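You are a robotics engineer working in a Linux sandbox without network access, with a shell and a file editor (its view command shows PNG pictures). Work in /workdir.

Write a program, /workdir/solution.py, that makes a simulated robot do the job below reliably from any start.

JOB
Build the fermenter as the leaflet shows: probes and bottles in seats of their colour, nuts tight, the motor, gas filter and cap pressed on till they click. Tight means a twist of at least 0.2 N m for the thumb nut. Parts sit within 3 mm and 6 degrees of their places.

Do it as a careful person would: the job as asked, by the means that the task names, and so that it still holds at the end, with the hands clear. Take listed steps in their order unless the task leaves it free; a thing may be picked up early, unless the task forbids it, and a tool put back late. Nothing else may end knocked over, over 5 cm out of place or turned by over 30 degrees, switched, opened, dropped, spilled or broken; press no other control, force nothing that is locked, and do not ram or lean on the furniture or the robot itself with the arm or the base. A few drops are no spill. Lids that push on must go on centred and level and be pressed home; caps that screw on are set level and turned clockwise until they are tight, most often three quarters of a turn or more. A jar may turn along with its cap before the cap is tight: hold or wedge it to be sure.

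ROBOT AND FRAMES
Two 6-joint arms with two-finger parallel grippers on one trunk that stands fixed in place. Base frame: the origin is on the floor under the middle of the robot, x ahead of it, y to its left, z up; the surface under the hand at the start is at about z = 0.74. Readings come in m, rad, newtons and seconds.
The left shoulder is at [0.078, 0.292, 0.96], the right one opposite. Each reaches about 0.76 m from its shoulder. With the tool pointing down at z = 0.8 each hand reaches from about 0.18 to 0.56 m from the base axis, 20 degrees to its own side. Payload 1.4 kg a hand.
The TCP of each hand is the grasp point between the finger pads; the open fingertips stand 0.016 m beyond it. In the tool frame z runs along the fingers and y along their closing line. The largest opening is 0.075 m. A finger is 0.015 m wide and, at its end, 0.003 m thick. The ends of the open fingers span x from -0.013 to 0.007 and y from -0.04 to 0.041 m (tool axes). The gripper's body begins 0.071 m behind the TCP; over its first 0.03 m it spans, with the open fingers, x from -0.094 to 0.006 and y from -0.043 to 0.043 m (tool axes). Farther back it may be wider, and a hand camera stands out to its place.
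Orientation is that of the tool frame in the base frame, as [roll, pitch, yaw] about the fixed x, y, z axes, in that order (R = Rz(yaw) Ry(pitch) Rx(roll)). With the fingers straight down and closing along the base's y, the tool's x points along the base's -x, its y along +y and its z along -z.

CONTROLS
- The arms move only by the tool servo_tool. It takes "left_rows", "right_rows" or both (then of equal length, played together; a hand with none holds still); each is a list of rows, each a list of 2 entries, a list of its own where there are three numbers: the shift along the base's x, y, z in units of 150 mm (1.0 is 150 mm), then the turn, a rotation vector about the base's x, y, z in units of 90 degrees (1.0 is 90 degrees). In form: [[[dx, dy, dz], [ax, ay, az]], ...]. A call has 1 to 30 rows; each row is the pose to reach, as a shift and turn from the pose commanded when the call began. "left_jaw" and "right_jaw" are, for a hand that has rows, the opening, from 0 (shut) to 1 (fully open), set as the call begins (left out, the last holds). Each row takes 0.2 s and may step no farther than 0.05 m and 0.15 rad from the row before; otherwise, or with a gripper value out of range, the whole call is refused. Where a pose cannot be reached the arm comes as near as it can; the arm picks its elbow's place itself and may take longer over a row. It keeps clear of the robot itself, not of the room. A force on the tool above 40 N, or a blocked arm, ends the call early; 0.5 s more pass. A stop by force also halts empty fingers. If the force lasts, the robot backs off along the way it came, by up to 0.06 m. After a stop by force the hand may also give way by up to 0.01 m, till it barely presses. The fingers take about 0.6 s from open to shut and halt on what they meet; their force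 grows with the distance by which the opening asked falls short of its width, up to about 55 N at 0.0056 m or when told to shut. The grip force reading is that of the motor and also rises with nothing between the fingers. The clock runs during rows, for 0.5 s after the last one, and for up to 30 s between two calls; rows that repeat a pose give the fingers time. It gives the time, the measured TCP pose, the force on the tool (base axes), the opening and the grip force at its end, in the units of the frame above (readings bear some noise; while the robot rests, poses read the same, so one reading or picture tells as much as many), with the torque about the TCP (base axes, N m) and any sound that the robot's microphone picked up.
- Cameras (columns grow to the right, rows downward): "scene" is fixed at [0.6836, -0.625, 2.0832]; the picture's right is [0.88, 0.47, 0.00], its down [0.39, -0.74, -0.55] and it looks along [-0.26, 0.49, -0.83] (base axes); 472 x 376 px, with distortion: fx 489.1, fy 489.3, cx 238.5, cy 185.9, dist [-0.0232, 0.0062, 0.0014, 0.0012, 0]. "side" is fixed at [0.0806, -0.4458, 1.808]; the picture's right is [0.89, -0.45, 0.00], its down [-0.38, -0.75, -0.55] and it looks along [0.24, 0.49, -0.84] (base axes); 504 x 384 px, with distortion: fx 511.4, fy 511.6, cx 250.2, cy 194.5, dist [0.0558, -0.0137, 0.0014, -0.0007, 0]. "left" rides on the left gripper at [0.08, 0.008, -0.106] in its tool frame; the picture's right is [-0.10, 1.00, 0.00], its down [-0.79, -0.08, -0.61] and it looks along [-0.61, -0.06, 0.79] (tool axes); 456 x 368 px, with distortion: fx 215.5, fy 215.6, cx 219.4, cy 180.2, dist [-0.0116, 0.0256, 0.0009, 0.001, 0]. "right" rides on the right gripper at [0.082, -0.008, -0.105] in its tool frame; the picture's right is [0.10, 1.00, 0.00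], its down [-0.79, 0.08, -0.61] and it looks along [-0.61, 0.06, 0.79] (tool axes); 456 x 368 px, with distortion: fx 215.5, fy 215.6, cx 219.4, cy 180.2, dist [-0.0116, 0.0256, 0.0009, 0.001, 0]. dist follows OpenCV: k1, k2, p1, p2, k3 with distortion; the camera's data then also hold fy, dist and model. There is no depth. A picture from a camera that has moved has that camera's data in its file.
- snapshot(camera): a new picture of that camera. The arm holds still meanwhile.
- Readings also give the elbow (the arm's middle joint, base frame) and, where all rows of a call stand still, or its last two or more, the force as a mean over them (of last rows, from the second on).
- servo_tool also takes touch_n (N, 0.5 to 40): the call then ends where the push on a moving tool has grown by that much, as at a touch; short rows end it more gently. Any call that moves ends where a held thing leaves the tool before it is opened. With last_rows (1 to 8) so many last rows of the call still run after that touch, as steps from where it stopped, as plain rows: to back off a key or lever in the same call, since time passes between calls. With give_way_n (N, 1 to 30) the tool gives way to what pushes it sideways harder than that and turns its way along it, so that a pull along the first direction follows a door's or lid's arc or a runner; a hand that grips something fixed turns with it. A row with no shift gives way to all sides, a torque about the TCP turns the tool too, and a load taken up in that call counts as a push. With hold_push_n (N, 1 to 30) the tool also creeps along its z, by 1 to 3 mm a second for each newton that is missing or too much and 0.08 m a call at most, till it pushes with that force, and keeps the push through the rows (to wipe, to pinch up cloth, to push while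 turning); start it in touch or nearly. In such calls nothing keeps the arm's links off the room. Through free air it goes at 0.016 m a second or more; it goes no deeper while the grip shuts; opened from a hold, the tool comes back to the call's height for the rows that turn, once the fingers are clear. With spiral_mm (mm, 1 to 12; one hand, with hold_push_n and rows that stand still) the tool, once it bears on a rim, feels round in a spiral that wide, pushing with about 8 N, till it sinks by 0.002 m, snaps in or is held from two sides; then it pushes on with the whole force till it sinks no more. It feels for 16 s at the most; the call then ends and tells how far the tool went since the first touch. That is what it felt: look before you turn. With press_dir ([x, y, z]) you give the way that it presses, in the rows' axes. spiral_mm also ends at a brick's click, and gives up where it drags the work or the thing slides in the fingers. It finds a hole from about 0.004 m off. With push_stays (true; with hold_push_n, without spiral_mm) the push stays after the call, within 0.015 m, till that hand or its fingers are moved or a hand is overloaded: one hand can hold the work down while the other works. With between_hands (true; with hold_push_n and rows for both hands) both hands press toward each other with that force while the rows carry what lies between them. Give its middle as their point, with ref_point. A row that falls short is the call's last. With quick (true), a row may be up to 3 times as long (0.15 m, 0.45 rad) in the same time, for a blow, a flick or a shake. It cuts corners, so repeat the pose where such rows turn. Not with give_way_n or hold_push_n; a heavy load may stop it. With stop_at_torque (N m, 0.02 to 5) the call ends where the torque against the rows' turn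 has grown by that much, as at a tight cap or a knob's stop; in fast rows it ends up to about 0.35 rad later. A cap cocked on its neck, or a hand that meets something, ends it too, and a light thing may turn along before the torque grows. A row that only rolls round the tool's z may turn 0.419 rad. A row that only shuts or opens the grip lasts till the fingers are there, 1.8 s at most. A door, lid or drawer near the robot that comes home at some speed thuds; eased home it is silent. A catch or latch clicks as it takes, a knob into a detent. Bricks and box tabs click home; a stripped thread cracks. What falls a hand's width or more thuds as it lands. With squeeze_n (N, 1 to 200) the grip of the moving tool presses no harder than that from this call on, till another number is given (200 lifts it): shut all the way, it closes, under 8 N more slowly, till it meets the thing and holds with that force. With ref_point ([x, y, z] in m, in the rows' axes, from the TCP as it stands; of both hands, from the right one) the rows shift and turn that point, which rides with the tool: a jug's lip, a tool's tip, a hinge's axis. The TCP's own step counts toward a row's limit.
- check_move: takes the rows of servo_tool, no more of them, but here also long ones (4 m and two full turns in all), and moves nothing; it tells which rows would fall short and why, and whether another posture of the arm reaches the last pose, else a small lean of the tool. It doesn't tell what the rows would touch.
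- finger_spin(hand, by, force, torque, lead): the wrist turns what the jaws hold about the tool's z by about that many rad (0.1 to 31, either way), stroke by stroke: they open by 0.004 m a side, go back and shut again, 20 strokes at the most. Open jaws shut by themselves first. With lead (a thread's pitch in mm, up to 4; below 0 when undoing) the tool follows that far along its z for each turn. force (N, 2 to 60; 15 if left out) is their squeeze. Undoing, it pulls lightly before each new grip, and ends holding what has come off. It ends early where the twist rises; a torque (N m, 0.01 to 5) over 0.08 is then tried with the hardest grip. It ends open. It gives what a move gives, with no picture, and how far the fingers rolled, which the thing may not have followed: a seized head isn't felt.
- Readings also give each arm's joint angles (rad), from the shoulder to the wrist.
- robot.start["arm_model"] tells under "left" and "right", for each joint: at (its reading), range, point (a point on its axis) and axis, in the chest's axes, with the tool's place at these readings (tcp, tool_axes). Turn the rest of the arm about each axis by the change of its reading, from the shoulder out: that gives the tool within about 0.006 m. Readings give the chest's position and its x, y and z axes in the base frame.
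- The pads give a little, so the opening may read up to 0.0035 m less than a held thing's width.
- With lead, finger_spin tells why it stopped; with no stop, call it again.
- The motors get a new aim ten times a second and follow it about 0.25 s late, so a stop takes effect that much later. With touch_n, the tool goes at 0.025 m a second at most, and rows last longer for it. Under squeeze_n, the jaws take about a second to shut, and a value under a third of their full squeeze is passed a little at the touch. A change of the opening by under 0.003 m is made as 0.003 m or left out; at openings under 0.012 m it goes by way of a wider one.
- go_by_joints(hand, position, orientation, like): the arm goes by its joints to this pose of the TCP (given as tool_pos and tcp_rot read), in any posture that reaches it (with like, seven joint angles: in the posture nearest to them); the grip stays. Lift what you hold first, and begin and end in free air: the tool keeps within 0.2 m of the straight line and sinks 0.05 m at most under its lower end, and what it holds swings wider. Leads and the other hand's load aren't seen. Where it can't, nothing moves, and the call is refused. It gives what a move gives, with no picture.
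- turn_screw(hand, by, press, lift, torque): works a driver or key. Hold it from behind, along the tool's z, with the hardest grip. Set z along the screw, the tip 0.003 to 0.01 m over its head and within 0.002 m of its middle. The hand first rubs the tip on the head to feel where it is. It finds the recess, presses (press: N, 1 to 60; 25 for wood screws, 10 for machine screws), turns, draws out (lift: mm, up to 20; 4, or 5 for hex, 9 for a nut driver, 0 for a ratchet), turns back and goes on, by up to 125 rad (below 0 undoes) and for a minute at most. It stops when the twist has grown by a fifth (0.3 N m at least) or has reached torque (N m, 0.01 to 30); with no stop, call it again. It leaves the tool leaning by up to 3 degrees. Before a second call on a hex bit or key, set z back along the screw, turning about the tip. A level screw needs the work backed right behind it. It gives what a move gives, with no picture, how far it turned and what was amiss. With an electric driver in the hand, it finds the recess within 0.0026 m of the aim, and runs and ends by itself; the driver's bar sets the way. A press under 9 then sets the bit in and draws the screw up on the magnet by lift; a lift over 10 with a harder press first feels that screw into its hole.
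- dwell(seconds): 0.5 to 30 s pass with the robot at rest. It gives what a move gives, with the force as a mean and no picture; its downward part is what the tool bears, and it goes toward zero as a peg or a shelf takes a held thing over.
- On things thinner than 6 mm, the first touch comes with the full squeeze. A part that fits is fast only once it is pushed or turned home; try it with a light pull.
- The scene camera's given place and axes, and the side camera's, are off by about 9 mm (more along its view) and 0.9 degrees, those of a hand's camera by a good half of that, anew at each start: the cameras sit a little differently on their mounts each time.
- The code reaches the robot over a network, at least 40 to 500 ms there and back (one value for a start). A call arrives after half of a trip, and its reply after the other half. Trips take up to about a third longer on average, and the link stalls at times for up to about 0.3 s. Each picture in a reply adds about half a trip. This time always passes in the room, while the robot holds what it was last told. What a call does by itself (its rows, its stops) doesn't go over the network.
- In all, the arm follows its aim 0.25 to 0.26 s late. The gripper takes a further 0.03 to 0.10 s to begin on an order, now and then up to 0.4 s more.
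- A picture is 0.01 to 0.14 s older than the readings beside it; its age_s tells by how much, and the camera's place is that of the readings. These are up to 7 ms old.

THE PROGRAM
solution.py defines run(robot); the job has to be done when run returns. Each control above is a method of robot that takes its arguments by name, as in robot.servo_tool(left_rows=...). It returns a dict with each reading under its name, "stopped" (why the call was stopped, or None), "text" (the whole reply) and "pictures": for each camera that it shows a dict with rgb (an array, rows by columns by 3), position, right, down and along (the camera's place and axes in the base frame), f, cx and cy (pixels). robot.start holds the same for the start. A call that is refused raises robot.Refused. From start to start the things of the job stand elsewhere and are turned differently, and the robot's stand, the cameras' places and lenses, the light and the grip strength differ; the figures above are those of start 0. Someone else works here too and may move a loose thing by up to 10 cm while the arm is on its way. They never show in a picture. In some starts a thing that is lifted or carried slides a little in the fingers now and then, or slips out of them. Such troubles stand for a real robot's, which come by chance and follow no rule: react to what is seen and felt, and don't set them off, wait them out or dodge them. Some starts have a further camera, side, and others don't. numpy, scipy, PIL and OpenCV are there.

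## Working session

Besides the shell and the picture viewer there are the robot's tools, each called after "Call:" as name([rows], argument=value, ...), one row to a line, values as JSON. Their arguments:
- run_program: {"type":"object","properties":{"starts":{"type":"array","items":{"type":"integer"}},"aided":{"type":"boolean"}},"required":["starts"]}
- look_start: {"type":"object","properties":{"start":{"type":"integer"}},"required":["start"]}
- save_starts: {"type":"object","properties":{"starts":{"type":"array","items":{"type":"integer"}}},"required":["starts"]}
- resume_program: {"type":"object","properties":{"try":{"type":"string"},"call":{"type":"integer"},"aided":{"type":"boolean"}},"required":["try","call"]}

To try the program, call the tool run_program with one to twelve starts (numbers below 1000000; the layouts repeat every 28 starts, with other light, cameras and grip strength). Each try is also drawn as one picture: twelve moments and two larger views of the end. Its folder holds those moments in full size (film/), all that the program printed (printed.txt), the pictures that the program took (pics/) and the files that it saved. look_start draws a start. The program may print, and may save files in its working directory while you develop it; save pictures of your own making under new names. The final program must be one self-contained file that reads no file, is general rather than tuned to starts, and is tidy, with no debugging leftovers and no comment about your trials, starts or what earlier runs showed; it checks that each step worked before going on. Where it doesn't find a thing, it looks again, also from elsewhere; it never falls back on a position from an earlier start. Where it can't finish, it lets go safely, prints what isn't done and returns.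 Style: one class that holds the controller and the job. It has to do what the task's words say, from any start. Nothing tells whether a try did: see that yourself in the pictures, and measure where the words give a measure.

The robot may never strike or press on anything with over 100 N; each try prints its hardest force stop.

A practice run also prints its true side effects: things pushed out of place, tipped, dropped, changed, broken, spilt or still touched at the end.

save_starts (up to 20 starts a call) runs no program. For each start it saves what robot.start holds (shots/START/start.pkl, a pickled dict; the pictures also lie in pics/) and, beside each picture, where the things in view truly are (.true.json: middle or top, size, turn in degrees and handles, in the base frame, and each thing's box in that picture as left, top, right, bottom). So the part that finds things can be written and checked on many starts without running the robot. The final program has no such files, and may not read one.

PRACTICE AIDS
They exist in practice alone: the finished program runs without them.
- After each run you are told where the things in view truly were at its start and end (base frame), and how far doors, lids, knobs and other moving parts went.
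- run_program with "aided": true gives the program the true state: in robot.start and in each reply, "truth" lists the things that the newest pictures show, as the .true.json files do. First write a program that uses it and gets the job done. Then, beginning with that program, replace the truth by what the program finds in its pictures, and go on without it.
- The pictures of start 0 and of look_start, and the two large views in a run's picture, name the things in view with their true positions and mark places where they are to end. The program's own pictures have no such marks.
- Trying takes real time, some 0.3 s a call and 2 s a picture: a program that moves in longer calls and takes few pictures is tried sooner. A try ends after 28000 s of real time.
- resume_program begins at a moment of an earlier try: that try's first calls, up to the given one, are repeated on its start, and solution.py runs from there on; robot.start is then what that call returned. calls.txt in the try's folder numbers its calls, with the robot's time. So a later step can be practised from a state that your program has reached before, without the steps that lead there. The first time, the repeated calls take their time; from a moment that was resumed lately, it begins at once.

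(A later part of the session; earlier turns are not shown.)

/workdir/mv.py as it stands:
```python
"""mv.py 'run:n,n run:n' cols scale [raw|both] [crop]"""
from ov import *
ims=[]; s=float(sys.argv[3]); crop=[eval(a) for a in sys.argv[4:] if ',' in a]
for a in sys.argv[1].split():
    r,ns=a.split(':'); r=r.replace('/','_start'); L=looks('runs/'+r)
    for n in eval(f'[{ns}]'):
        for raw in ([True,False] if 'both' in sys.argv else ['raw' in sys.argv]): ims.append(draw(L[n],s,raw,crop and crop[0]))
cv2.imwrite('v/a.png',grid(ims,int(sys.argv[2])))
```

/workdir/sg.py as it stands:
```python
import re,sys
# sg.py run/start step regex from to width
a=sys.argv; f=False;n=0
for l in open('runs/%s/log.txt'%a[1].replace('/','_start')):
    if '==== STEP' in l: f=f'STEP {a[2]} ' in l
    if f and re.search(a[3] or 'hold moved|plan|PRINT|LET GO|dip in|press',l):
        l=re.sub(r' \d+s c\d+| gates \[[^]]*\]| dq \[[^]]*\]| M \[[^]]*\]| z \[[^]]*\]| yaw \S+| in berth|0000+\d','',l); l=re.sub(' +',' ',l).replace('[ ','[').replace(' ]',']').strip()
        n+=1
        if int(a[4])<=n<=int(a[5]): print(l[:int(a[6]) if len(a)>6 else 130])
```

```bash
cd /workdir && grep -n "LEAFLET" -A48 src/e_parts.py | sed -n 1,110p; grep -n "def make_part" -A22 src/e_parts.py; cat src/a_head.py
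```

```text
188:LEAFLET = [
189-    step("vessel", "base", (0, 0, DECK), [(0, 41)], 98, 6, wall=55.5, tilts=(-10, 40), weight=3.6, lies=[0],
190-         clear=POST_TOP, aim=0.8, loose=True),
191-    step("cage", "vessel", (0, 0, 5), [(0, 105)], 89, 5.5, wall=46.8, tilts=(-10, 55), weight=0.6, lies=[0], drop=25,
192-         release=4, aim=1.2, reversible=True, loose=True),
193-    step("ring", "vessel", (0, 0, 93), [(0, 101)], 17, 11, wall=57.4, tilts=(-10, 35)),
194-    step("head", "base", (0, 0, 123.8), [(0, POST_TOP)], 30, 37.7, tilts=(0, 35), weight=3.3, spare=4.5, release=4.5,
195-         aim=0.5, keyed=True),
196-    *[step("nut", "base", (*post, 141.4), [(0, POST_TOP)], 18, 27, lies=[35, 0, -90]) for post in POSTS],
197-    step("stirrer", "head", (0, 0, BOSS_TOP - 112.4), [(0, BOSS_TOP), (96.5, BOSS_TOP)], 129, 36, weight=0.8,
198-         hangs=112.4, lies=[4], aim=0.4),
199-    probe_step("yellow probe", "yellow", 90.5, 115, 4),
200-    probe_step("green tube", "green", 106.4, 132, 2.3, foot=17),
201-    probe_step("black tube", "black", 108.4, 128, 3),
202-    probe_step("blue probe", "blue", 100.5, 128, 2.2),
203-    step("motor", "stirrer", (0, 0, 134), [(0, 144)], 42, 39.5, weight=1.0, clicks=True, lies=[0, -90]),
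204-    probe_step("condenser", "red", 24.3, 103, 0, width=11.8, spare=6.5, sways=True),
205-    step("cap", "condenser", (0, 0, 89.4), [(0, 100)], 16, 23.7, clicks=True, lies=[0, -90]),
206-    step("filter", "green tube", (0, 0, 135.7), [(0, 146)], 21, 26, clicks=True, lies=[22, 0, -42]),
207-    step("acid bottle", "base", (*SEATS["orange"], DECK), [(0, 34.1)], 74.5, 27, weight=0.5, lies=[0]),
208-    step("alkali bottle", "base", (*SEATS["blue"], DECK), [(0, 34.1)], 74.5, 27, weight=0.5, lies=[0]),
209-    step("vial", "base", (*SEATS["black"], DECK), [(0, 34.1)], 62, 19.5, lies=[0]),
210-]
211-SQUEEZE, LIGHT_PUSH, FIRM_PUSH = 40, 3.5, 29
212-THREAD_PITCH, THREAD_LENGTH = 1.25 * MM, 7.6 * MM
213-TIGHT_TWIST, SLIPPING_TWIST = 0.4, 0.3
214-SEARCH_ORDER = ["base", "rack", "leaflet", "condenser", "yellow probe", "green tube", "blue probe", "black tube",
215-                "ring", "head", "vessel", "cage", "acid bottle", "alkali bottle", "motor", "stirrer", "vial", "filter",
216-                "cap", "nut"]
217-
218-
219-def grips(part, upright, waist=None):
220-    """The poses of the tool in a part's frame in which it can be held, and the drawback of each."""
221-    upright = upright or part.wall > 0
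222-    tilts = range(part.tilts[0], part.tilts[1] + 1, 5) if upright else range(-180, 180, 6)
223-    sides = (-part.wall, part.wall) if part.wall else (0,)
224-    headings = range(0, 360, 18) if part.keyed else (0,)
225-    pinch, width = waist or (part.pinch if upright else part.pinch - 3 * MM, part.width)
226-    choices = list(itertools.product(tilts, (0,) if upright else (0, 4, 8), sides, headings))
227-    tools = np.array([pose((0, side, pinch)) @ pointing(heading * DEG, tilt * DEG) @ pose(-PINCH - UP * shy * MM)
228-                      for tilt, shy, side, heading in choices])
229-    drawbacks = np.array([min(((tilt - 8) / 18) ** 2, 5) + shy / 3 for tilt, shy, _, _ in choices])
230-    if waist:
231-        drawbacks += abs(pinch - 0.6 * SHAPES[part.name].height) / (10 * MM) + 40 * MM / width
232-    x, y, z = np.moveaxis(scatter(inverse(tools), SHAPES[part.name].points) / MM, -1, 0)
233-    fouled = (x < 7) & (x > finger_back(z) - 1) & (z < np.where(abs(y) > width / MM / 2 + 2.5, 17, -48))
234-    usable = upright | ~fouled.any(1)
235-    return tools[usable], drawbacks[usable]
236-
"""Builds the bench fermenter with two soft, imprecise arms.

Every part is known by its shape. The hand cameras fit these shapes to the edges in their
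pictures; one Kalman filter turns the fits into the places of the parts, the way a part
sits in the fingers, and the errors of the arms and the cameras.
"""
import contextlib
import itertools
from types import SimpleNamespace as Record

import cv2
import numpy as np
from numpy.linalg import inv as inverse
from scipy.spatial import ConvexHull
from scipy.spatial.transform import Rotation

MM = 1e-3
DEG = np.pi / 180
TABLE_Z = 0.74
HANDS = ("left", "right")
UP = np.array([0.0, 0.0, 1.0])
```

```bash
cd /workdir && cat src/f_state.py
```

```text
def require(condition, complaint):
    if not condition:
        raise RuntimeError(complaint)


def cheapest(choices):
    """The choice of least cost, or None if none will do."""
    return min((choice for choice in choices if choice.cost < np.inf), key=lambda choice: choice.cost, default=None)


class Builder:
    """The controller and the job."""

    def __init__(self, robot):
        self.robot, self.troubles = robot, (RuntimeError, ValueError, robot.Refused)
        self.random = np.random.default_rng(0)
        self.nodes, self.covariance, self.views = [], np.zeros((0, 0)), []
        self.clicked, self.whim = False, 0
        self.arms = [self.add_arm(name, robot.start) for name in HANDS]
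        self.read(robot.start)
        for arm in self.arms:
            arm.mount = inverse(forward(arm.chain, arm.joints)) @ camera_pose(robot.start["pictures"][arm.name])
            arm.camera.local = arm.mount
        self.things = [self.add_thing(name) for name in ("robot", "base", "rack", "leaflet")]
        self.trunk, self.base, self.rack, self.leaflet = self.things
        self.trunk.known = True
        self.attach(self.trunk, None, pose(UP * TABLE_Z), doubt((1, 1, 1), (1, 1, 2)))
        self.parts = [self.add_thing(part.name, part) for part in LEAFLET]
        self.things += self.parts

    # ------------------------------------------------------------ what is where (the Kalman filter)

    def add_node(self, parent, spread, **fields):
        node = Record(slot=slice(len(self.covariance), len(self.covariance) + 6), basis=np.eye(6), **fields)
        self.nodes.append(node)
        self.covariance = np.pad(self.covariance, (0, 6))
        self.attach(node, parent, np.eye(4), spread)
        return node

    def add_thing(self, name, part=None):
        return self.add_node(None, 0, name=name, part=part, shape=SHAPES[name], known=False, seen=False, missed=False,
                             placed=False, done=False, score=0, hunch=None, decoys=[], width=None, play=None, top=None,
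                             top_frame=0)

    def add_arm(self, name, start):
        """An arm is a chain of nodes, one for each kind of error, from its stand to its camera."""
        chain = make_chain(start["arm_model"][name], start["chest position"])
        stand = self.add_node(None, doubt((8, 4, 3), (5, 14, 5), pose(chain.points[0])))
        links = self.add_node(stand, doubt(12, 45))
        flange = self.add_node(links, doubt(1.5, 6))
        tool = self.add_node(flange, WOBBLE)
        camera = self.add_node(tool, doubt((4, 4, 7), 6))
        elbow, knuckle, motor = chain.points[2:5]
        sleeves = sleeve(elbow, knuckle, 38 * MM), sleeve(motor, motor + unit(motor - chain.wrist) * 58 * MM, 31 * MM)
        return Record(name=name, chain=chain, stand=stand, links=links, flange=flange, tool=tool, camera=camera,
                      joints=chain.at, aim=chain.at, offsets=np.zeros(6), slack=np.zeros(6), held=None,
                      sleeves=sleeves, drag=np.ones((2, 6)), breakaway=None, calls_in_step=None, parked=False)

    def attach(self, node, parent, local, spread):
        """Sets a node anew, forgetting what was known of it."""
        node.parent, node.local = parent, local
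        self.covariance[node.slot] = self.covariance[:, node.slot] = 0
        self.covariance[node.slot, node.slot] = spread

    def unsettle(self):
        """After a hard push, the base may stand a little differently among the things around it."""
        for thing in self.things:
            if thing is self.base or thing.parent is self.base and not thing.placed:
                self.covariance[thing.slot, thing.slot] += doubt((4, 4, 0), (0, 0, 15))

    def rates(self, node):
        """How the errors of all nodes move one of them."""
        rates = np.zeros((6, len(self.covariance)))
        while node:
            rates[:, node.slot] = adjoint(frame_of(node)) @ node.basis
            node = node.parent
        return rates

    def bending(self, arm, joints):
        """How far the joints truly stand from their readings."""
        return arm.offsets + arm.slack + SAG_PER_LEVER * joint_rates(arm.chain, joints, HAND_MIDDLE)[..., 2]

    def pose_links(self, arm):
        joints = arm.joints + self.bending(arm, arm.joints)
        arm.links.local = forward(arm.chain, joints)
        rates = joint_rates(arm.chain, joints, (0, 0, 0)).reshape(6, 2, 3)
        arm.links.basis = (rates @ arm.links.local[:3, :3]).reshape(6, 6).T

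    def tools_at(self, arm, joints):
        bent = joints + self.bending(arm, joints)
        return arm.stand.local @ forward(arm.chain, bent) @ arm.flange.local @ arm.tool.local

    def joints_for(self, arm, tools):
        bent = backward(arm.chain, inverse(arm.stand.local) @ tools @ inverse(arm.flange.local @ arm.tool.local))
        return bent - self.bending(arm, bent - self.bending(arm, bent))

    def read(self, reply):
        """Takes in a reply's readings. What was learnt of an arm's wobble fades as it moves."""
        self.clicked |= any(sound in str(reply.get("heard")) for sound in ("snap", "click"))
        for arm in self.arms:
            reading = {key.removeprefix(arm.name + "_"): value for key, value in reply.items()}
            tool = pose(reading["tool_pos"], Rotation.from_euler("xyz", reading["tcp_rot"]).as_matrix())
            joints = np.array(reading["joint angles"])[JOINTS]
            joints += np.clip(backward(arm.chain, tool) - joints, -0.006, 0.006)
            moved, arm.joints = joints - arm.joints, joints
            arm.slack = np.clip(arm.slack - moved, -BACKLASH, BACKLASH)
            arm.opening, arm.force, arm.moment = reading["opening"], reading["ft_force"], reading["moment"]
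            keep, wobble = np.exp(-length(moved) / 0.8), arm.tool
            wobble.local = pose(keep * wobble.local[:3, 3], keep * rotation_vector(wobble.local))
            self.covariance[wobble.slot] *= keep
            self.covariance[:, wobble.slot] *= keep
            self.covariance[wobble.slot, wobble.slot] += (1 - keep ** 2) * WOBBLE
            self.pose_links(arm)

    def scene(self, view, without=None):
        things = [(thing.shape, frame_of(thing)) for thing in self.things if thing.known and thing is not without]
        veils = [(veil, frame_of(thing)) for veil, thing in ((TRUNK_VEIL, self.trunk), (FLOOR_VEIL, self.base))
                 if thing.known and thing is not without]
        return things + veils + [(shape, view.camera @ view.tool) for shape in view.hand]

    def spread_in_view(self, arm, node, frame):
        """How the errors of all nodes move a node against a camera, and the covariance of that."""
        rates = adjoint(inverse(frame)) @ (self.rates(node) - self.rates(arm.camera))
        return rates, rates @ self.covariance @ rates.T

    def correct(self, rates, spread, fit):
        gain = self.covariance @ rates.T @ inverse(np.eye(6) + fit.information @ spread)
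        change = gain @ fit.pull
        self.covariance -= gain @ fit.information @ (rates @ self.covariance)
        self.covariance = (self.covariance + self.covariance.T) / 2
        for node in self.nodes:
            node.local = node.local @ pose(*change[node.slot].reshape(2, 3))
        for arm in self.arms:
            arm.offsets = arm.offsets + change[arm.links.slot]
            self.pose_links(arm)

    def observe(self, arm, view, thing):
        """Fits a thing to the newest view, and corrects everything by it if it shows as it should."""
        frame, others = frame_of(thing), self.scene(view, thing)
        rates, spread = self.spread_in_view(arm, thing, frame)
        distance = length(apply(frame, thing.shape.centre) - view.camera[:3, 3])
        spread += doubt(distance, distance / thing.shape.reach, pose(thing.shape.centre)) * 0.4
        fit = fit_shape(view, thing.shape, frame, spread, others)
        if thing.play is not None and fit.evidence > 8 and (thing is arm.held or fit.support < 0.6):
            shifted = fit_shape(view, thing.shape, frame, spread + thing.play, others)
            oddness = shifted.move @ np.linalg.solve(spread + thing.play, shifted.move)
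            hurdle = 0.1 + 1 / fit.evidence if thing is arm.held else 0.02 + min(0.007 * oddness, 0.1)
            if shifted.support > max(fit.support + hurdle + 1 / fit.evidence, 0.44):
                fit, spread = shifted, spread + thing.play
                self.covariance[thing.slot, thing.slot] += thing.play
        thing.seen = fit.support > 0.36 and fit.support > min(0.34 + 0.02 * fit.shift, 0.54)
        thing.missed = not thing.seen and fit.evidence > 14
        if thing.seen:
            self.correct(rates, spread, fit)
            view.camera = frame_of(arm.camera)
        return fit

    def still_picture(self, arm):
        """A picture from a hand's camera, taken anew if the arm has moved since the last readings."""
        for _ in range(3):
            picture = self.robot.snapshot(camera=arm.name)["pictures"][arm.name]
            if length((camera_pose(picture) - forward(arm.chain, arm.joints) @ arm.mount)[:3, 3]) < 1.4 * MM:
                break
            self.read(self.robot.dwell(seconds=0.5))
        return picture

    def look(self, arm):
        """Takes a picture and corrects everything by the known things in it."""
        view = make_view(self.still_picture(arm))
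        view.camera, view.tool, view.arm = frame_of(arm.camera), inverse(arm.camera.local), arm
        view.hand = finger_shape(arm.opening), palm_shape(arm.opening)
        for thing in [self.base, self.rack, *self.parts]:
            thing.seen = thing.missed = False
            if thing.known and remoteness(view, thing.shape, frame_of(thing)) < 0.35:
                self.observe(arm, view, thing)
        view.spread = self.spread_in_view(arm, None, np.eye(4))[1]
        return view
```

```bash
cd /workdir && python sg.py 026/97 0 "." 0 30 260; head -40 runs/026_start97/log.txt | cut -c1-230
```

```text
[44 p18] ==== STEP 0 vessel
[44 p18] plan vessel left cost 0.3 [445.2 311.2 841.7] tilt 10 hd 0 0.024 home
[45 p18] cross r [220. -560. 1040.] tilt 17 hd -57 err [0.3 1.2 0.4]
[46 p18] cross l [445.2 311.2 884.7] tilt 10 hd 0 err [-0.2 -1.5 -1.]
[47 p19] look l base:0.67/212/1.9 vessel:0.73/145/2.0 cage:0.67/206/1.6
[48 p19] slide err [1.7 -1.7 1.7] op 23.8 F [-0.2 0.6 -0.3]
[49 p19] steer [1.7 -1.7] -> [-0.2 0.] 1
[50 p19] jaws (0,) op 5.6 F [-0.2 0.6 -0.6] 33.9
[51 p19] slide err [0.1 -0. -2.4] op 5.6 F [0.9 0.7 -4.6]
[52 p20] look l base:0.67/202/0.6 vessel:0.76/123/2.2 cage:0.51/159/0.7
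[52 p20] hold moved [-0.3 -0.8 -0.2][2.2 6.9 18.] TRUE [68.3 265.6 80.] tilt 1 est [68.2 266.8 80.3]
[53 p20] cross l [328.7 88.8 1004.6] tilt 10 hd -74 err [-0.9 -1.4 -4.2]
[54 p21] look l base:0.30/259/1.0 rack:0.36/59/1.0 vessel:0.53/91/0.1 green :0.00/5/0.0 alkali:0.62/45/0.4
[54 p21] hold moved [-0. -0. 0.][-0. -0.5 0.3] TRUE [-1.7 -2.3 207.] tilt 0 est [-2. -1.2 209.5]
[55 p21] slide err [0.2 -1.7 -0.3] op 5.6 F [1. -0.7 -2.9]
[56 p21] dip [-2.4 -0.5 31.3] axis [12.5 -5.9] want 5.6 op 5.6 F [-0.9 1.1 -3.9]
[58 p21] steer [-4. 0.9] -> [-0.7 0.8] 2
[59 p22] look l base:0.31/333/0.7 rack:0.51/18/0.6 vessel:0.62/88/0.0 alkali:0.64/59/0.3
[59 p22] hold moved [-0. -0. -0.][0.3 0.2 -0.2] TRUE [1.3 -1.3 97.] tilt 0 est [0.6 -0.4 98.7]
[60 p22] steer [-1.3 1.7] -> [-0.4 0.3] 1
[61 p22] dip [-3.1 2.8 19.6] axis [24.4 -28.8] want 12.5 op 5.6 F [-1.7 0.9 -5.1]
[62 p22] slide err [-0.5 -0.4 -1.3] op 5.6 F [0.1 -0.3 -4.1]
[63 p23] look l base:0.43/343/1.1 rack:0.36/11/0.3 vessel:0.67/91/0.0 alkali:0.66/64/0.1
[63 p23] hold moved [0. 0. 0.][-0.1 0.3 -0.1] TRUE [-0.7 -1.3 68.] tilt 0 est [-1.2 -0.1 72.1]
[65 p23] steer [-0.8 0.4] -> [-0.7 0.2] 2
[66 p23] slide err [-0.2 -0.1 4.] op 5.6 F [-0.9 -1. -1.2]
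[68 p23] press (3.5,) False [-1.3 -0.9 3.4] axis [-3.9 -4.7] op 5.6 F [0.8 -0.6 1.8]
[69 p23] jaws (0.0126,) op 12.5 F [-0.4 0.4 -0.4] 0.1
[70 p23] slide err [0.2 -0.4 -1.6] op 12.5 F [0.4 0.5 -1.1]
[71 p24] look l base:0.42/326/1.2 rack:0.63/19/0.2 vessel:0.72/113/1.1 motor:0.59/24/0.1 alkali:0.65/59/0.1
[2 p0 4s c1]  cross r [ 220. -560. 1040.] tilt 17 hd -57 err [ 1.7 -0.4  1.4]
[4 p0 8s c1]  cross l [244.3  98.9 996.7] tilt 32 hd 3 err [0.6 1.3 0.2]
[5 p1 8s c1] look l 
[5 p1 8s c2] locate base True 0.68(0.68)@379,99,t0 err 
[6 p1 12s c2]  cross l [ 294.8  249.5 1015.3] tilt 29 hd -34 err [-0.1 -0.6  2.5]
[7 p2 12s c3] look l base:0.62/371/2.5
[8 p2 17s c3]  cross l [283.6 284.1 994.7] tilt 31 hd -95 err [-1.  -0.5  0.7]
[9 p3 17s c3] look l base:0.65/357/0.8
[10 p3 21s c4]  cross l [ 292.6  112.7 1044.6] tilt 7 hd -38 err [0.  2.1 0.1]
[11 p4 21s c4] look l base:0.68/377/0.3
[12 p4 26s c4]  cross l [ 220.  560. 1040.] tilt 17 hd 57 err [-0.   0.  -1.6]
[13 p4 32s c4]  cross r [277.5  14.9 990.4] tilt 24 hd 24 err [-1.1 -1.6 -2. ]
[14 p5 32s c5] look r base:0.68/357/12.5
[15 p5 38s c5]  cross r [299.3 -23.8 994.5] tilt 20 hd 132 err [ 0.2 -1.1 -0.9]
[16 p6 38s c5] look r base:0.75/428/1.4
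[17 p6 41s c5]  cross r [481.4 -37.7 997. ] tilt 37 hd 116 err [ 0.6 -1.6  0.6]
[18 p7 41s c6] look r base:0.67/431/2.1
[19 p7 48s c6]  cross r [ 173.4   87.9 1021.4] tilt 35 hd 6 err [ 1.3 -1.5 -2.1]
[20 p8 48s c6] look r base:0.68/369/1.2
[20 p8 48s c7] locate rack True 0.67(0.67)@483,-148,t0 err 
[20 p8 48s c9] locate leaflet True 0.93(0.93)@579,86,t0 0.92(0.92)@579,86,t0 0.92(0.92)@579,86,t0 err 
[21 p8 57s c9]  cross r [ 255.2 -422.2  997.1] tilt 25 hd 44 err [ 1.9 -0.3  0.7]
[22 p9 57s c10] look r base:0.74/107/1.7 rack:0.71/148/0.5
[23 p9 63s c10]  cross r [ 220. -560. 1040.] tilt 17 hd -57 err [0.2 0.7 0.3]
[24 p9 66s c11]  cross l [383.1 419.7 982.2] tilt 22 hd 82 err [-0.4  0.2 -0.2]
[25 p10 66s c11] look l 
[26 p10 72s c11]  cross l [219.2 541.8 995.9] tilt 31 hd -19 err [1.6 0.8 1.2]
[27 p11 72s c12] look l base:0.61/252/0.4
[28 p11 79s c12]  cross l [421.9  23.1 993.9] tilt 29 hd -121 err [-0.6 -0.7 -0.3]
[29 p12 79s c12] look l base:0.65/145/0.5 rack:0.83/107/1.4
[31 p12 87s c13]  cross l [269.5 536.3 984.8] tilt 32 hd 46 err [ 0.6 -0.2 -0. ]
[32 p13 87s c13] look l 
[32 p13 87s c16] locate condenser True 0.44(0.44)@484,-284,t0 0.21(0.21)@305,529,t90 0.20(0.20)@456,315,t0 err [ 2.5 -0.8 -0.2]
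[32 p13 87s c16] locate yellow probe True 0.73(0.73)@483,-149,t0 err [ 2.2 -0.9 -0.3]
[32 p13 87s c19] locate green tube True 0.58(0.58)@483,-194,t0 0.22(0.22)@484,-238,t0 0.18(0.18)@484,-328,t0 err [ 2.4 -1.  -0.1]
[32 p13 87s c22] locate blue probe True 0.57(0.57)@483,-239,t0 0.27(0.27)@315,528,t88 0.25(0.25)@397,562,t88 err [ 2.6 -1.3 -0.1]
[32 p13 87s c25] locate black tube True 0.47(0.47)@484,-328,t0 0.25(0.25)@418,571,t87 0.13(0.13)@441,-231,t87 err [ 3.2 -0.6 -0.1]
[32 p13 87s c25] locate ring True 0.77(0.77)@274,341,t0 err [ 0.5  1.1 -0. ]
[32 p13 87s c27] locate head True 0.81(0.81)@310,590,t0 err [  1.6 -14.4   0. ]
[32 p13 87s c27] locate vessel True 0.79(0.79)@449,367,t0 err [1.3 0.2 0.6]
```

```bash
cd /workdir && for s in 84 89 92 94 97 98 101 104 107 108 109 110; do grep -m1 -B1 "LET GO vessel True" runs/026_start$s/log.txt | sed 's/ \+/ /g' | cut -c1-170; done; python mv.py "026/97:23,24" 2 1.6 both
```

```text
[65 p23 167s c46] look l base:0.50/475/0.3 rack:0.80/110/0.3 vessel:0.77/112/0.4 yellow:0.73/30/0.3 green :0.54/31/0.1
[65 p23 167s c46] LET GO vessel True in berth [ 0.7 -0.4 1.5] axis [-2.7 0.2] TRUE [ 1.3 -1.3 67. ] z [ 15. 120.] tilt 0 yaw -131.0 est [ 0.6 -0.3 68.3]
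[65 p24 169s c49] look l base:0.44/312/0.9 rack:0.72/18/0.1 vessel:0.70/113/1.6 acid b:0.58/17/0.1
[65 p24 169s c49] LET GO vessel True in berth [ 1.1 -1.4 2.5] axis [-8.4 2. ] TRUE [ 1.3 -1.3 67. ] z [ 15. 120.] tilt 0 yaw -159.0 est [ 0.7 -1.3 69.3]
[91 p26 256s c52] look l base:0.45/346/1.0 rack:0.67/34/0.3 vessel:0.72/115/1.8 stirre:0.50/4/0.2 motor:0.55/49/0.3
[91 p26 256s c52] LET GO vessel True in berth [-0.1 -0.2 3.3] axis [-4.3 1.4] TRUE [ 0.3 -1.3 67. ] z [ 15. 120.] tilt 0 yaw -127.0 est [-0.3 -0.2 70.1]
[81 p27 217s c60] look l base:0.46/333/0.9 rack:0.73/33/0.2 vessel:0.75/121/1.2 nut:0.46/24/0.0 motor:0.70/41/0.0 cap:0.66/8/0.3
[81 p27 217s c60] LET GO vessel True in berth [ 1.2 -0.4 2.4] axis [-2.5 -0.5] TRUE [ 1.3 -0.3 67. ] z [ 15. 120.] tilt 0 yaw -159.0 est [ 1.1 -0.4 69.2]
[71 p24 202s c59] look l base:0.42/326/1.2 rack:0.63/19/0.2 vessel:0.72/113/1.1 motor:0.59/24/0.1 alkali:0.65/59/0.1
[71 p24 202s c59] LET GO vessel True in berth [-0.4 0.2 4.6] axis [-9.6 -8.3] TRUE [ 0.3 -1.3 67. ] z [ 15. 120.] tilt 0 yaw 110.0 est [-0.9 -0.2 71.4]
[95 p34 271s c94] look l base:0.46/345/1.4 rack:0.75/50/0.7 vessel:0.72/113/1.0 stirre:0.57/40/0.7 yellow:0.27/7/0.1 green :0.61/5/0.2
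[95 p34 271s c94] LET GO vessel True in berth [ 0.3 -0.8 2.6] axis [0.1 3.5] TRUE [ 1.3 -1.3 67. ] z [ 15. 120.] tilt 0 yaw 94.0 est [ 0.3 -0.6 69.4]
[75 p24 249s c56] look l base:0.45/328/0.9 rack:0.71/28/0.2 vessel:0.75/119/1.2 yellow:0.40/6/0.1 acid b:0.59/66/0.2 vial:0.73/12/0.0
[75 p24 249s c56] LET GO vessel True in berth [ 0.7 -0.3 2.1] axis [-3.1 2.2] TRUE [ 1.2 -0.3 67. ] z [ 15. 120.] tilt 0 yaw 100.0 est [ 0.5 -0.2 68.9]
[79 p27 205s c41] look l base:0.48/329/0.5 rack:0.71/20/0.2 vessel:0.73/116/1.3 nut:0.83/10/0.6 motor:0.79/17/0.3 vial:0.72/34/0.2
[79 p27 205s c41] LET GO vessel True in berth [-0.3 -0.9 2.6] axis [-4.5 2.4] TRUE [ 0.3 -1.3 67. ] z [ 15. 120.] tilt 0 yaw -137.0 est [-0.5 -0.8 69.4]
[94 p34 288s c82] look l base:0.42/327/1.1 rack:0.75/19/0.3 vessel:0.69/118/2.0 filter:0.53/50/0.2 alkali:0.57/24/0.1
[94 p34 288s c82] LET GO vessel True in berth [1.6 0.4 2.7] axis [-6.3 -1.4] TRUE [ 2.3 -0.3 67. ] z [ 15. 120.] tilt 0 yaw -158.0 est [ 1.3 0.3 69.5]
[65 p24 171s c45] look l base:0.47/330/1.5 rack:0.73/40/0.4 vessel:0.81/121/1.2 stirre:0.51/52/0.2 yellow:0.26/9/0.3 green :0.41/4/0.1 cap:0.67/32/0.4 filter:0.39/13/0.1 
[65 p24 171s c45] LET GO vessel True in berth [-0.1 -0.7 2.2] axis [-4.7 1. ] TRUE [ 0.2 -1.3 67. ] z [ 15. 120.] tilt 0 yaw -172.0 est [-0.4 -0.7 69. ]
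[57 p19 134s c35] look l base:0.48/347/1.2 rack:0.73/27/0.1 vessel:0.76/122/1.2 nut:0.48/30/0.3 stirre:0.42/7/2.4
[57 p19 134s c35] LET GO vessel True in berth [0.2 0.3 2.1] axis [-3. 0.2] TRUE [ 0.3 -0.3 67. ] z [ 15. 120.] tilt 0 yaw -82.0 est [ 0.1 0.3 68.9]
[62 p19 159s c37] look l base:0.49/315/0.4 rack:0.76/24/0.3 vessel:0.78/120/1.0 nut:0.84/10/0.9 yellow:0.52/3/0.1 motor:0.73/60/0.0 filter:0.69/54/0.1 acid b:0.74/11/0.2
[62 p19 159s c37] LET GO vessel True in berth [ 1. -1.2 2.6] axis [-4.4 2.3] TRUE [ 1.3 -1.3 67. ] z [ 15. 120.] tilt 0 yaw -159.0 est [ 0.7 -1. 69.4]
```

View /workdir/v/a.png

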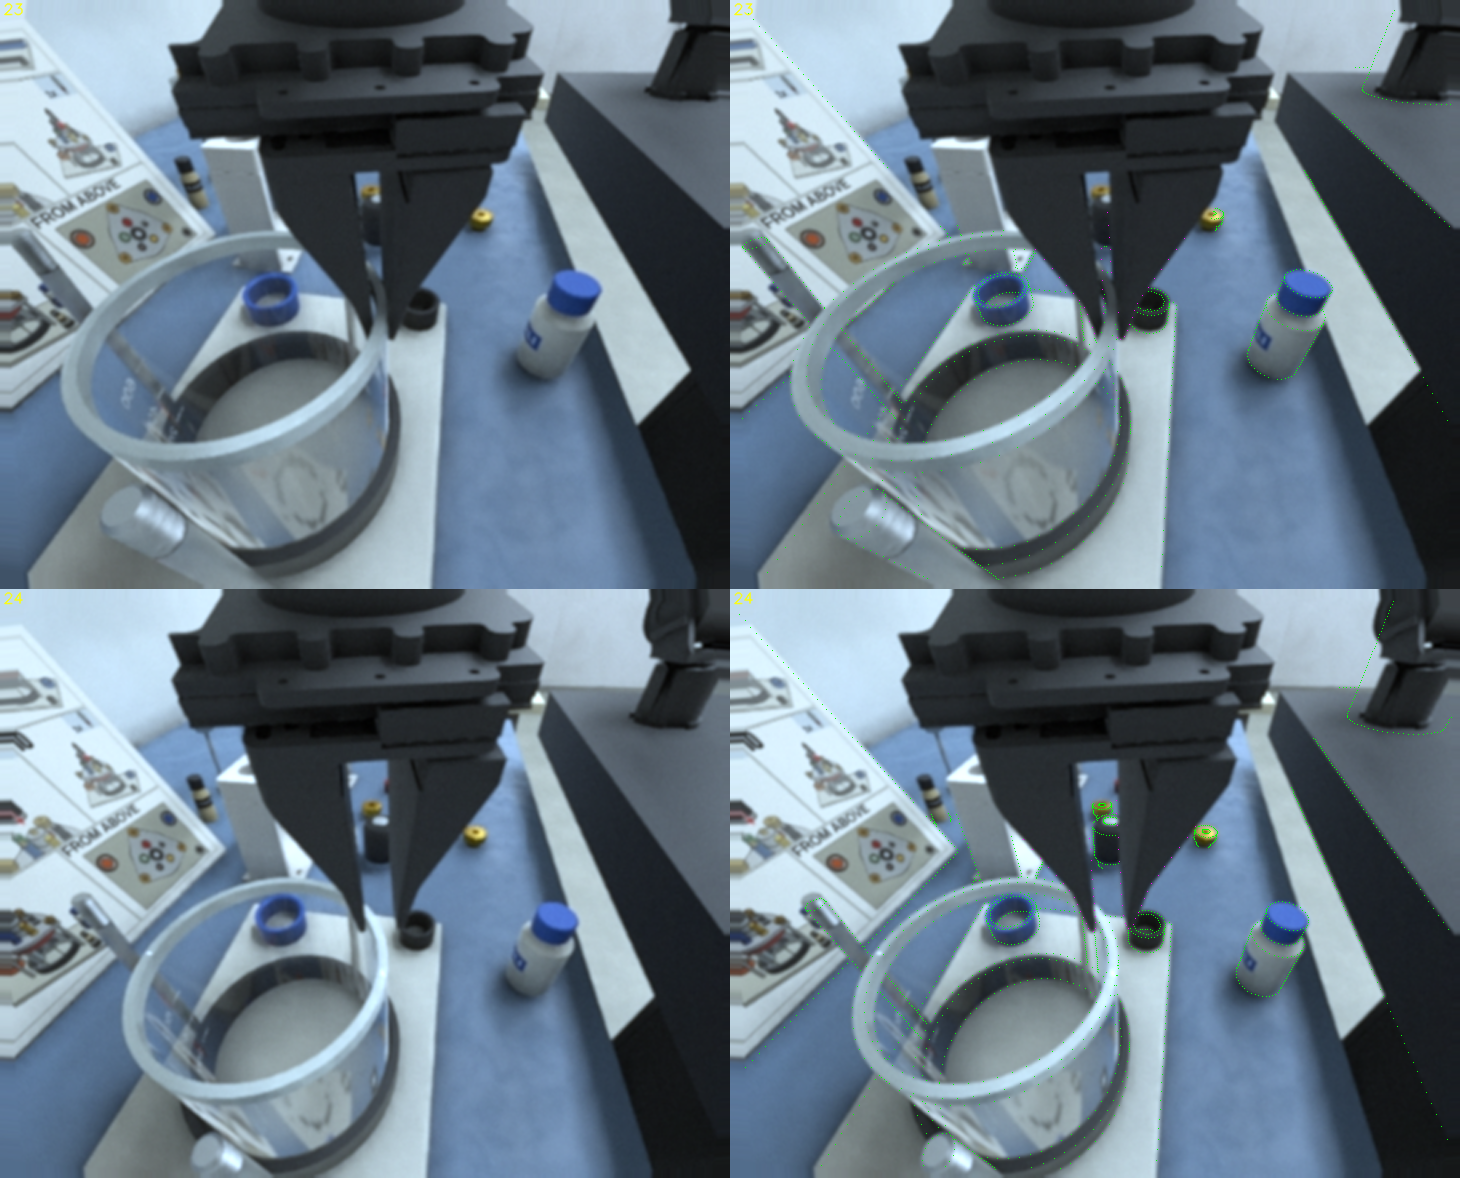

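```bash
cd /workdir && python sg.py 026/101 7 "." 0 42 170 | grep -v "look"; cat src/g_motion.py
```

```text
[475 p88] ==== STEP 7 stirrer
[475 p88] plan stirrer right cost 25.3 [660. -252.2 870.] tilt 45 hd -30 0.054 home
[476 p88] cross l [220. 560. 1040.] tilt 17 hd 57 err [-1.1 -2. -0.2]
[477 p88] cross r [660. -252.2 921.] tilt 45 hd -30 err [0.7 1.4 -0.4]
[479 p89] slide err [1.7 0.7 17.6] op 53.4 F [3.9 0.7 6.8]
[480 p89] dip want 17.6 op 53.4 F [-1.9 0. 5.8]
[480 p89] PRINT stirrer: the fingers met something
[481 p89] jaws (0.0584,) op 58.6 F [-0.8 0.1 1.1] 0.1
[483 p90] RECOVERED True TRUE [230.2 -355.4 72.] tilt 0 est [230.4 -355.6 71.9]
[483 p90] plan stirrer right cost 25.3 [660.4 -252.1 869.9] tilt 45 hd -30 0.054 home
[484 p90] cross r [660.4 -252.1 920.9] tilt 45 hd -30 err [1.7 0.3 1.4]
[486 p91] slide err [2. 1.4 16.9] op 53.4 F [1.4 0.9 6.7]
[487 p91] dip want 17.0 op 53.4 F [-2.3 -0.7 5.4]
[487 p91] PRINT stirrer: the fingers met something
[488 p91] jaws (0.0584,) op 58.6 F [-0.4 0. 1.6] 0.1
[490 p92] RECOVERED True TRUE [230.2 -355.4 72.] tilt 0 est [230.6 -355.5 71.8]
[490 p92] plan stirrer right cost 25.8 [660.6 -252. 869.9] tilt 45 hd -30 0.054 home
[491 p92] cross r [660.6 -252. 920.9] tilt 45 hd -30 err [4.5 1.5 8.1]
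[493 p93] slide err [1.4 3.4 16.1] op 53.4 F [4.1 2.1 6.6]
[494 p93] dip want 16.2 op 53.4 F [-2.7 0. 4.8]
[494 p93] PRINT stirrer: the fingers met something
[495 p93] jaws (0.0584,) op 58.6 F [0.5 0.4 1.9] 0.1
[497 p94] RECOVERED True TRUE [230.2 -355.4 72.] tilt 0 est [231.8 -356. 72.]
[497 p94] plan stirrer right cost 26.1 [661.8 -252.5 870.1] tilt 45 hd -30 0.054 home
[499 p94] cross r [661.8 -252.5 921.1] tilt 45 hd -30 err [4. 1.6 4.8]
[501 p95] slide err [2.2 1.5 18.1] op 53.4 F [0.7 0.5 6.9]
[502 p95] dip want 18.1 op 53.4 F [-1.3 0.7 6.4]
[502 p95] PRINT stirrer: the fingers met something
[503 p95] jaws (0.0584,) op 58.6 F [1.4 1.1 2.6] 0.1
[507 p97] RECOVERED True TRUE [230.2 -355.4 72.] tilt 0 est [231.5 -355.9 72.]
[507 p97] plan stirrer right cost 25.5 [661.5 -252.4 870.] tilt 45 hd -30 0.054 home
[508 p97] cross r [661.5 -252.4 921.] tilt 45 hd -30 err [1.8 1.5 -1.2]
[510 p98] slide err [2.1 1.3 17.8] op 53.4 F [-1.5 0.2 5.1]

    # ------------------------------------------------------------ moving an arm

    def play(self, arm, aims, opening=None, **options):
        """Sends joint aims as rows of tool poses."""
        if arm.calls_in_step is None:
            self.fall_in_step(arm)
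        aims = np.clip(aims, arm.chain.low, arm.chain.high)
        aims = even_rows(arm.chain, [arm.aim, *aims], (140 if options.get("quick") else 47) * MM)
        if opening is not None:
            options[arm.name + "_jaw"] = float(np.clip(opening / FULL_OPENING, 0, 1))
        arm.parked = False
        for batch in np.array_split(aims, (len(aims) + 29) // 30):
            start, tools = forward(arm.chain, arm.aim), forward(arm.chain, batch)
            shifts, turns = tools[:, :3, 3] - start[:3, 3], rotation_vector(tools @ inverse(start))
            options[arm.name + "_rows"] = np.stack([shifts / 0.15, turns / (90 * DEG)], 1).tolist()
            reply = self.robot.servo_tool(**options)
            self.read(reply)
            arm.aim, arm.calls_in_step = batch[-1], arm.calls_in_step + 1
            if reply["stopped"] or any("out of reach" in key for key in reply):
                arm.calls_in_step = None
                if "force" in str(reply["stopped"]):
                    self.unsettle()
                require(not reply["stopped"], reply["stopped"])
                break

    def fall_in_step(self, arm):
        """Rows count from the commanded pose, which is never read, so now and then it is set to a known one."""
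        arm.aim, arm.calls_in_step = np.clip(self.aims_for(arm, arm.joints), arm.chain.low, arm.chain.high), 0
        tool = forward(arm.chain, arm.aim)
        angles = Rotation.from_matrix(tool[:3, :3]).as_euler("xyz")
        try:
            self.read(self.robot.go_by_joints(hand=arm.name, position=tool[:3, 3].tolist(),
                                              orientation=angles.tolist(), like=np.insert(arm.aim, 2, 0).tolist()))
        except self.robot.Refused:
            arm.calls_in_step = CALLS_IN_STEP

    def aims_for(self, arm, joints, ways=0.0, push=0.0):
        """Where the soft joints are aimed so as to bear what is held, push down, and slide some ways."""
        weight, middle = 0.0, PINCH
        if arm.held:
            weight, middle = arm.held.part.weight, apply(arm.held.local, UP * arm.held.shape.centre[2])
        strain = (weight - push) * joint_rates(arm.chain, joints, middle)[..., 2] / STIFFNESS
        levers = joint_rates(arm.chain, joints, HAND_MIDDLE)[..., 2]
        lag = (FRICTION_LAG + LAG_PER_LEVER * abs(levers)) * (1 + weight / 25) * np.where(ways > 0, *arm.drag)
        return joints + strain + DROOP_PER_LEVER * levers + ways * lag

    def glide(self, arm, path, stride, opening=None, free=True):
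        """Follows a path of joint angles with each aim ahead by its joint's friction, which free moves measure."""
        rows = even_rows(arm.chain, [arm.joints, *path], stride)
        steps = np.diff([arm.joints, *rows], axis=0)
        aims, rest = self.aims_for(arm, rows, np.clip(steps / 0.0008, -1, 1)), self.aims_for(arm, rows[-1])
        self.play(arm, [*aims, aims[-1], aims[-1], rest], opening)
        if free and len(rows) > 2:
            steady = np.array([(steps[-3:] > 0.004).all(0), (steps[-3:] < -0.004).all(0)])
            short = np.clip((rows[-1] - arm.joints) / (aims[-1] - rest + 1e-9), -0.4, 0.4)
            arm.drag = np.clip(arm.drag + (0.1 if arm.held else 0.3) * short * steady, 0.3, 2)

    def slide(self, arm, goal, stride=10 * MM, opening=None, free=True):
        """Moves the tool straight to a pose."""
        start = frame_of(arm.tool)
        move = inverse(start) @ goal
        shares = np.linspace(0, 1, int(length(move[:3, 3]) / stride) + 2)[1:]
        tools = np.array([start @ pose(share * move[:3, 3], share * rotation_vector(move)) for share in shares])
        self.glide(arm, self.joints_for(arm, tools), 1.2 * stride, opening, free)

    def steer(self, arm, miss, tolerance, joints=WRIST[:2]):
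        """Nudges wrist joints, which yield smoothly to short pulses, till a function of the tool pose is near zero."""
        for count in range(8):
            misses = np.array([miss(tool) for tool in self.tools_at(arm, arm.joints + 1e-3 * np.eye(7, 6))])
            if length(misses[6]) < tolerance * (1 + count / 8):
                break
            wanted, before = np.zeros(6), arm.joints
            wanted[joints] = np.clip(np.linalg.solve((misses[joints] - misses[6]).T, -1e-3 * misses[6]), -0.04, 0.04)
            ways = np.sign(wanted) * (abs(wanted) > min(2 * tolerance, 0.9 * abs(wanted).max()))
            pulse = ways * (abs(wanted) / 0.7 + np.where(ways > 0, *arm.breakaway))
            self.play(arm, self.aims_for(arm, before) + np.outer((1, 1, 0.3), pulse))
            short = np.clip(1.1 * (wanted - arm.joints + before) * ways, -0.005, 0.005)
            arm.breakaway = np.clip(arm.breakaway + short * [ways > 0, ways < 0], 0.001, 0.03)

    def set_jaws(self, arm, opening, squeeze=200):
        """Moves the fingers while the arm rests without strain."""
        self.play(arm, [arm.joints] * (8 if opening == 0 else 4), opening, squeeze_n=squeeze)

    def reliefs(self, without=None, fitted=()):
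        """Height maps of what stands on the table, as it is now or once some more parts are fitted."""
        things = [thing for thing in self.things if (thing.known or thing in fitted) and thing is not without
                  and all(thing is not arm.held for arm in self.arms)]
        for thing in things:
            frame = self.final_frame(thing) if thing in fitted else frame_of(thing)
            if abs((frame - thing.top_frame) * (0.1, 0.1, 0.1, 1)).max() > 0.5 * MM:
                thing.top, thing.top_frame = top_view(thing.shape, frame), frame
        return reliefs_of(thing.top for thing in things)

    def hazard(self, arm, joints, opening, reliefs, passing=False):
        """The cost of how near the arm comes to things, at each of some joint angles."""
        points, shares = hand_points(opening)
        tools, moves = self.tools_at(arm, joints), link_moves(arm.chain, joints)
        cost = crowding(reliefs, scatter(tools, points), 1.0 if passing else shares)
        links = [scatter(arm.stand.local @ move, link) for move, link in zip(moves[ELBOW:], arm.sleeves)]
        cost += crowding(reliefs, np.hstack(links))
        near = np.flatnonzero(tools[:, 0, 3] < 0.33)
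        as_read = scatter(moves[-1][near] @ arm.chain.tool, points)
        room = (abs(as_read - TRUNK_MIDDLE) - TRUNK_GUARD).max(2).min(1)
        cost[near] += np.where(room < 0, CROWDING_COST[-1], np.interp(room, (0, 15 * MM), (6, 0)))
        if not passing:
            cost += np.minimum(crowding(reliefs, scatter(tools, SIGHT_LINE)) / 10, 2.5)
        elif arm.held:
            cost += crowding(reliefs, scatter(tools @ arm.held.local, arm.held.shape.skin))
        return cost

    def awkwardness(self, arm, tools, opening, reliefs, passing=False):
        """The cost of tool poses, for the joints and for what stands near; infinite where one won't do."""
        joints = self.joints_for(arm, tools)
        room = joint_room(arm.chain, joints)
        cost = np.where(room > 0.04, 5 * np.clip(1 - room / 0.25, 0, 1) ** 2, np.inf)
        cost += 4 * (joints[:, 4] - np.pi / 2) ** 2
        for batch in np.array_split(np.flatnonzero(room > 0.04), len(tools) // 300 + 1):
            if len(batch):
                cost[batch] += self.hazard(arm, joints[batch], opening, reliefs, passing)
        return np.where(cost < CROWDING_COST[-1], cost, np.inf)

    def travel(self, arm, goal, opening=None):
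        """Takes the tool up, across and down to a pose, with the other arm out of the way."""
        for other in self.arms:
            if other is not arm:
                self.park(other)
        self.cross(arm, goal, opening)
        if length((frame_of(arm.tool) - goal)[:3, 3]) > 30 * MM:
            self.cross(arm, goal, opening)
        require(length((frame_of(arm.tool) - goal)[:3, 3]) < 40 * MM, "the arm fell short")

    def park(self, arm):
        if not arm.parked:
            side = np.sign(arm.chain.points[0, 1])
            self.cross(arm, pose((0.22, 0.56 * side, 1.04)) @ pointing(side, 0.3))
            arm.parked = True

    def ladder(self, arm, tool, opening, reliefs):
        """Joint angles that lift the tool in steps, with the hazard up to each. The steps go aside from what
        stands close, and lean the tool outward where reach runs short."""
        rungs, hazards = [self.joints_for(arm, tool)], [0]
        while tool[2, 3] < 1.2:
            foot = apply(tool @ arm.held.local, (0, 0, 0)) if arm.held else tool[:3, 3]
            across = unit(np.cross(UP, foot - arm.chain.points[0]))
            tools = RUNGS[:, None] @ hinge(across, -np.arange(0, 20, 2) * DEG, foot) @ tool
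            within = joint_room(arm.chain, self.joints_for(arm, tools)) > 0.04
            ways = np.flatnonzero(within.any(1))
            if not len(ways):
                break
            tools = tools[ways, within.argmax(1)[ways]]
            joints = self.joints_for(arm, tools)
            costs = self.hazard(arm, joints, opening, reliefs, True) + np.where(ways, 0.5, 0.02)
            tool = tools[costs.argmin()]
            rungs.append(joints[costs.argmin()])
            hazards.append(hazards[-1] + costs.min())
        return np.array(rungs), hazards

    def cross(self, arm, goal, opening=None):
        if arm.calls_in_step is None or arm.calls_in_step >= CALLS_IN_STEP:
            self.fall_in_step(arm)
        nearest = self.tools_at(arm, np.clip(self.joints_for(arm, goal), arm.chain.low, arm.chain.high))
        require(length((nearest - goal)[:3, 3]) < 25 * MM, "it is out of reach")
        arm.breakaway = np.full((2, 6), 0.009 + 0.001 * (arm.held.part.weight if arm.held else 0))
        start, reliefs, width = frame_of(arm.tool), self.reliefs(), opening or arm.opening
        (up, climb), (down, descent) = self.ladder(arm, start, width, reliefs), self.ladder(arm, goal, width, reliefs)
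        routes = {}
        for height in np.arange(min(start[2, 3], goal[2, 3]), 1.25, RUNG):
            i, j = (int(np.clip(round((height - tool[2, 3]) / RUNG), 0, len(rungs) - 1))
                    for tool, rungs in ((start, up), (goal, down)))
            hazard = self.hazard(arm, even_rows(arm.chain, [up[i], down[j]], 12 * MM), width, reliefs, True)
            routes[i, j] = climb[i] + 5 * hazard.sum() + descent[j]
            if not hazard.any():
                break
        i, j = min(routes, key=routes.get)
        self.glide(arm, [*up[1:i + 1], *down[j::-1]], 35 * MM, opening)
```

```bash
cd /workdir && ls -d runs/*_start17 runs/*_start45 runs/*_start73 2>/dev/null; for d in runs/*_start17; do grep -A6 "STEP 7" $d/log.txt | grep -v look | sed 's/ \+/ /g' | cut -c1-150; done; python sg.py 026/101 7 "look" 0 2 250; grep -n "CROWDING\|def crowding\|def hand_points\|def reliefs_of\|def top_view\|def heights_at" src/*.py; python mv.py "026/101:89,90" 2 1.5 raw
```

```text
runs/020_start17
runs/022_start17
[478 p89] look r stirre:0.45/73/0.6 filter:0.37/18/2.7
[483 p90] look r stirre:0.60/56/1.3
src/d_vision.py:148:def top_view(shape, frame):
src/d_vision.py:165:def heights_at(relief, points):
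src/d_vision.py:468:def reliefs_of(tops):
src/e_parts.py:7:CROWDING_COST = np.array([0, 0.3, 1, 3, 8, 20, 500])
src/e_parts.py:55:def hand_points(opening):
src/e_parts.py:82:def crowding(reliefs, spots, shares=1.0):
src/e_parts.py:85:    return CROWDING_COST[broken.any(1).sum(1)]
src/g_motion.py:105:        cost[near] += np.where(room < 0, CROWDING_COST[-1], np.interp(room, (0, 15 * MM), (6, 0)))
src/g_motion.py:121:        return np.where(cost < CROWDING_COST[-1], cost, np.inf)
```

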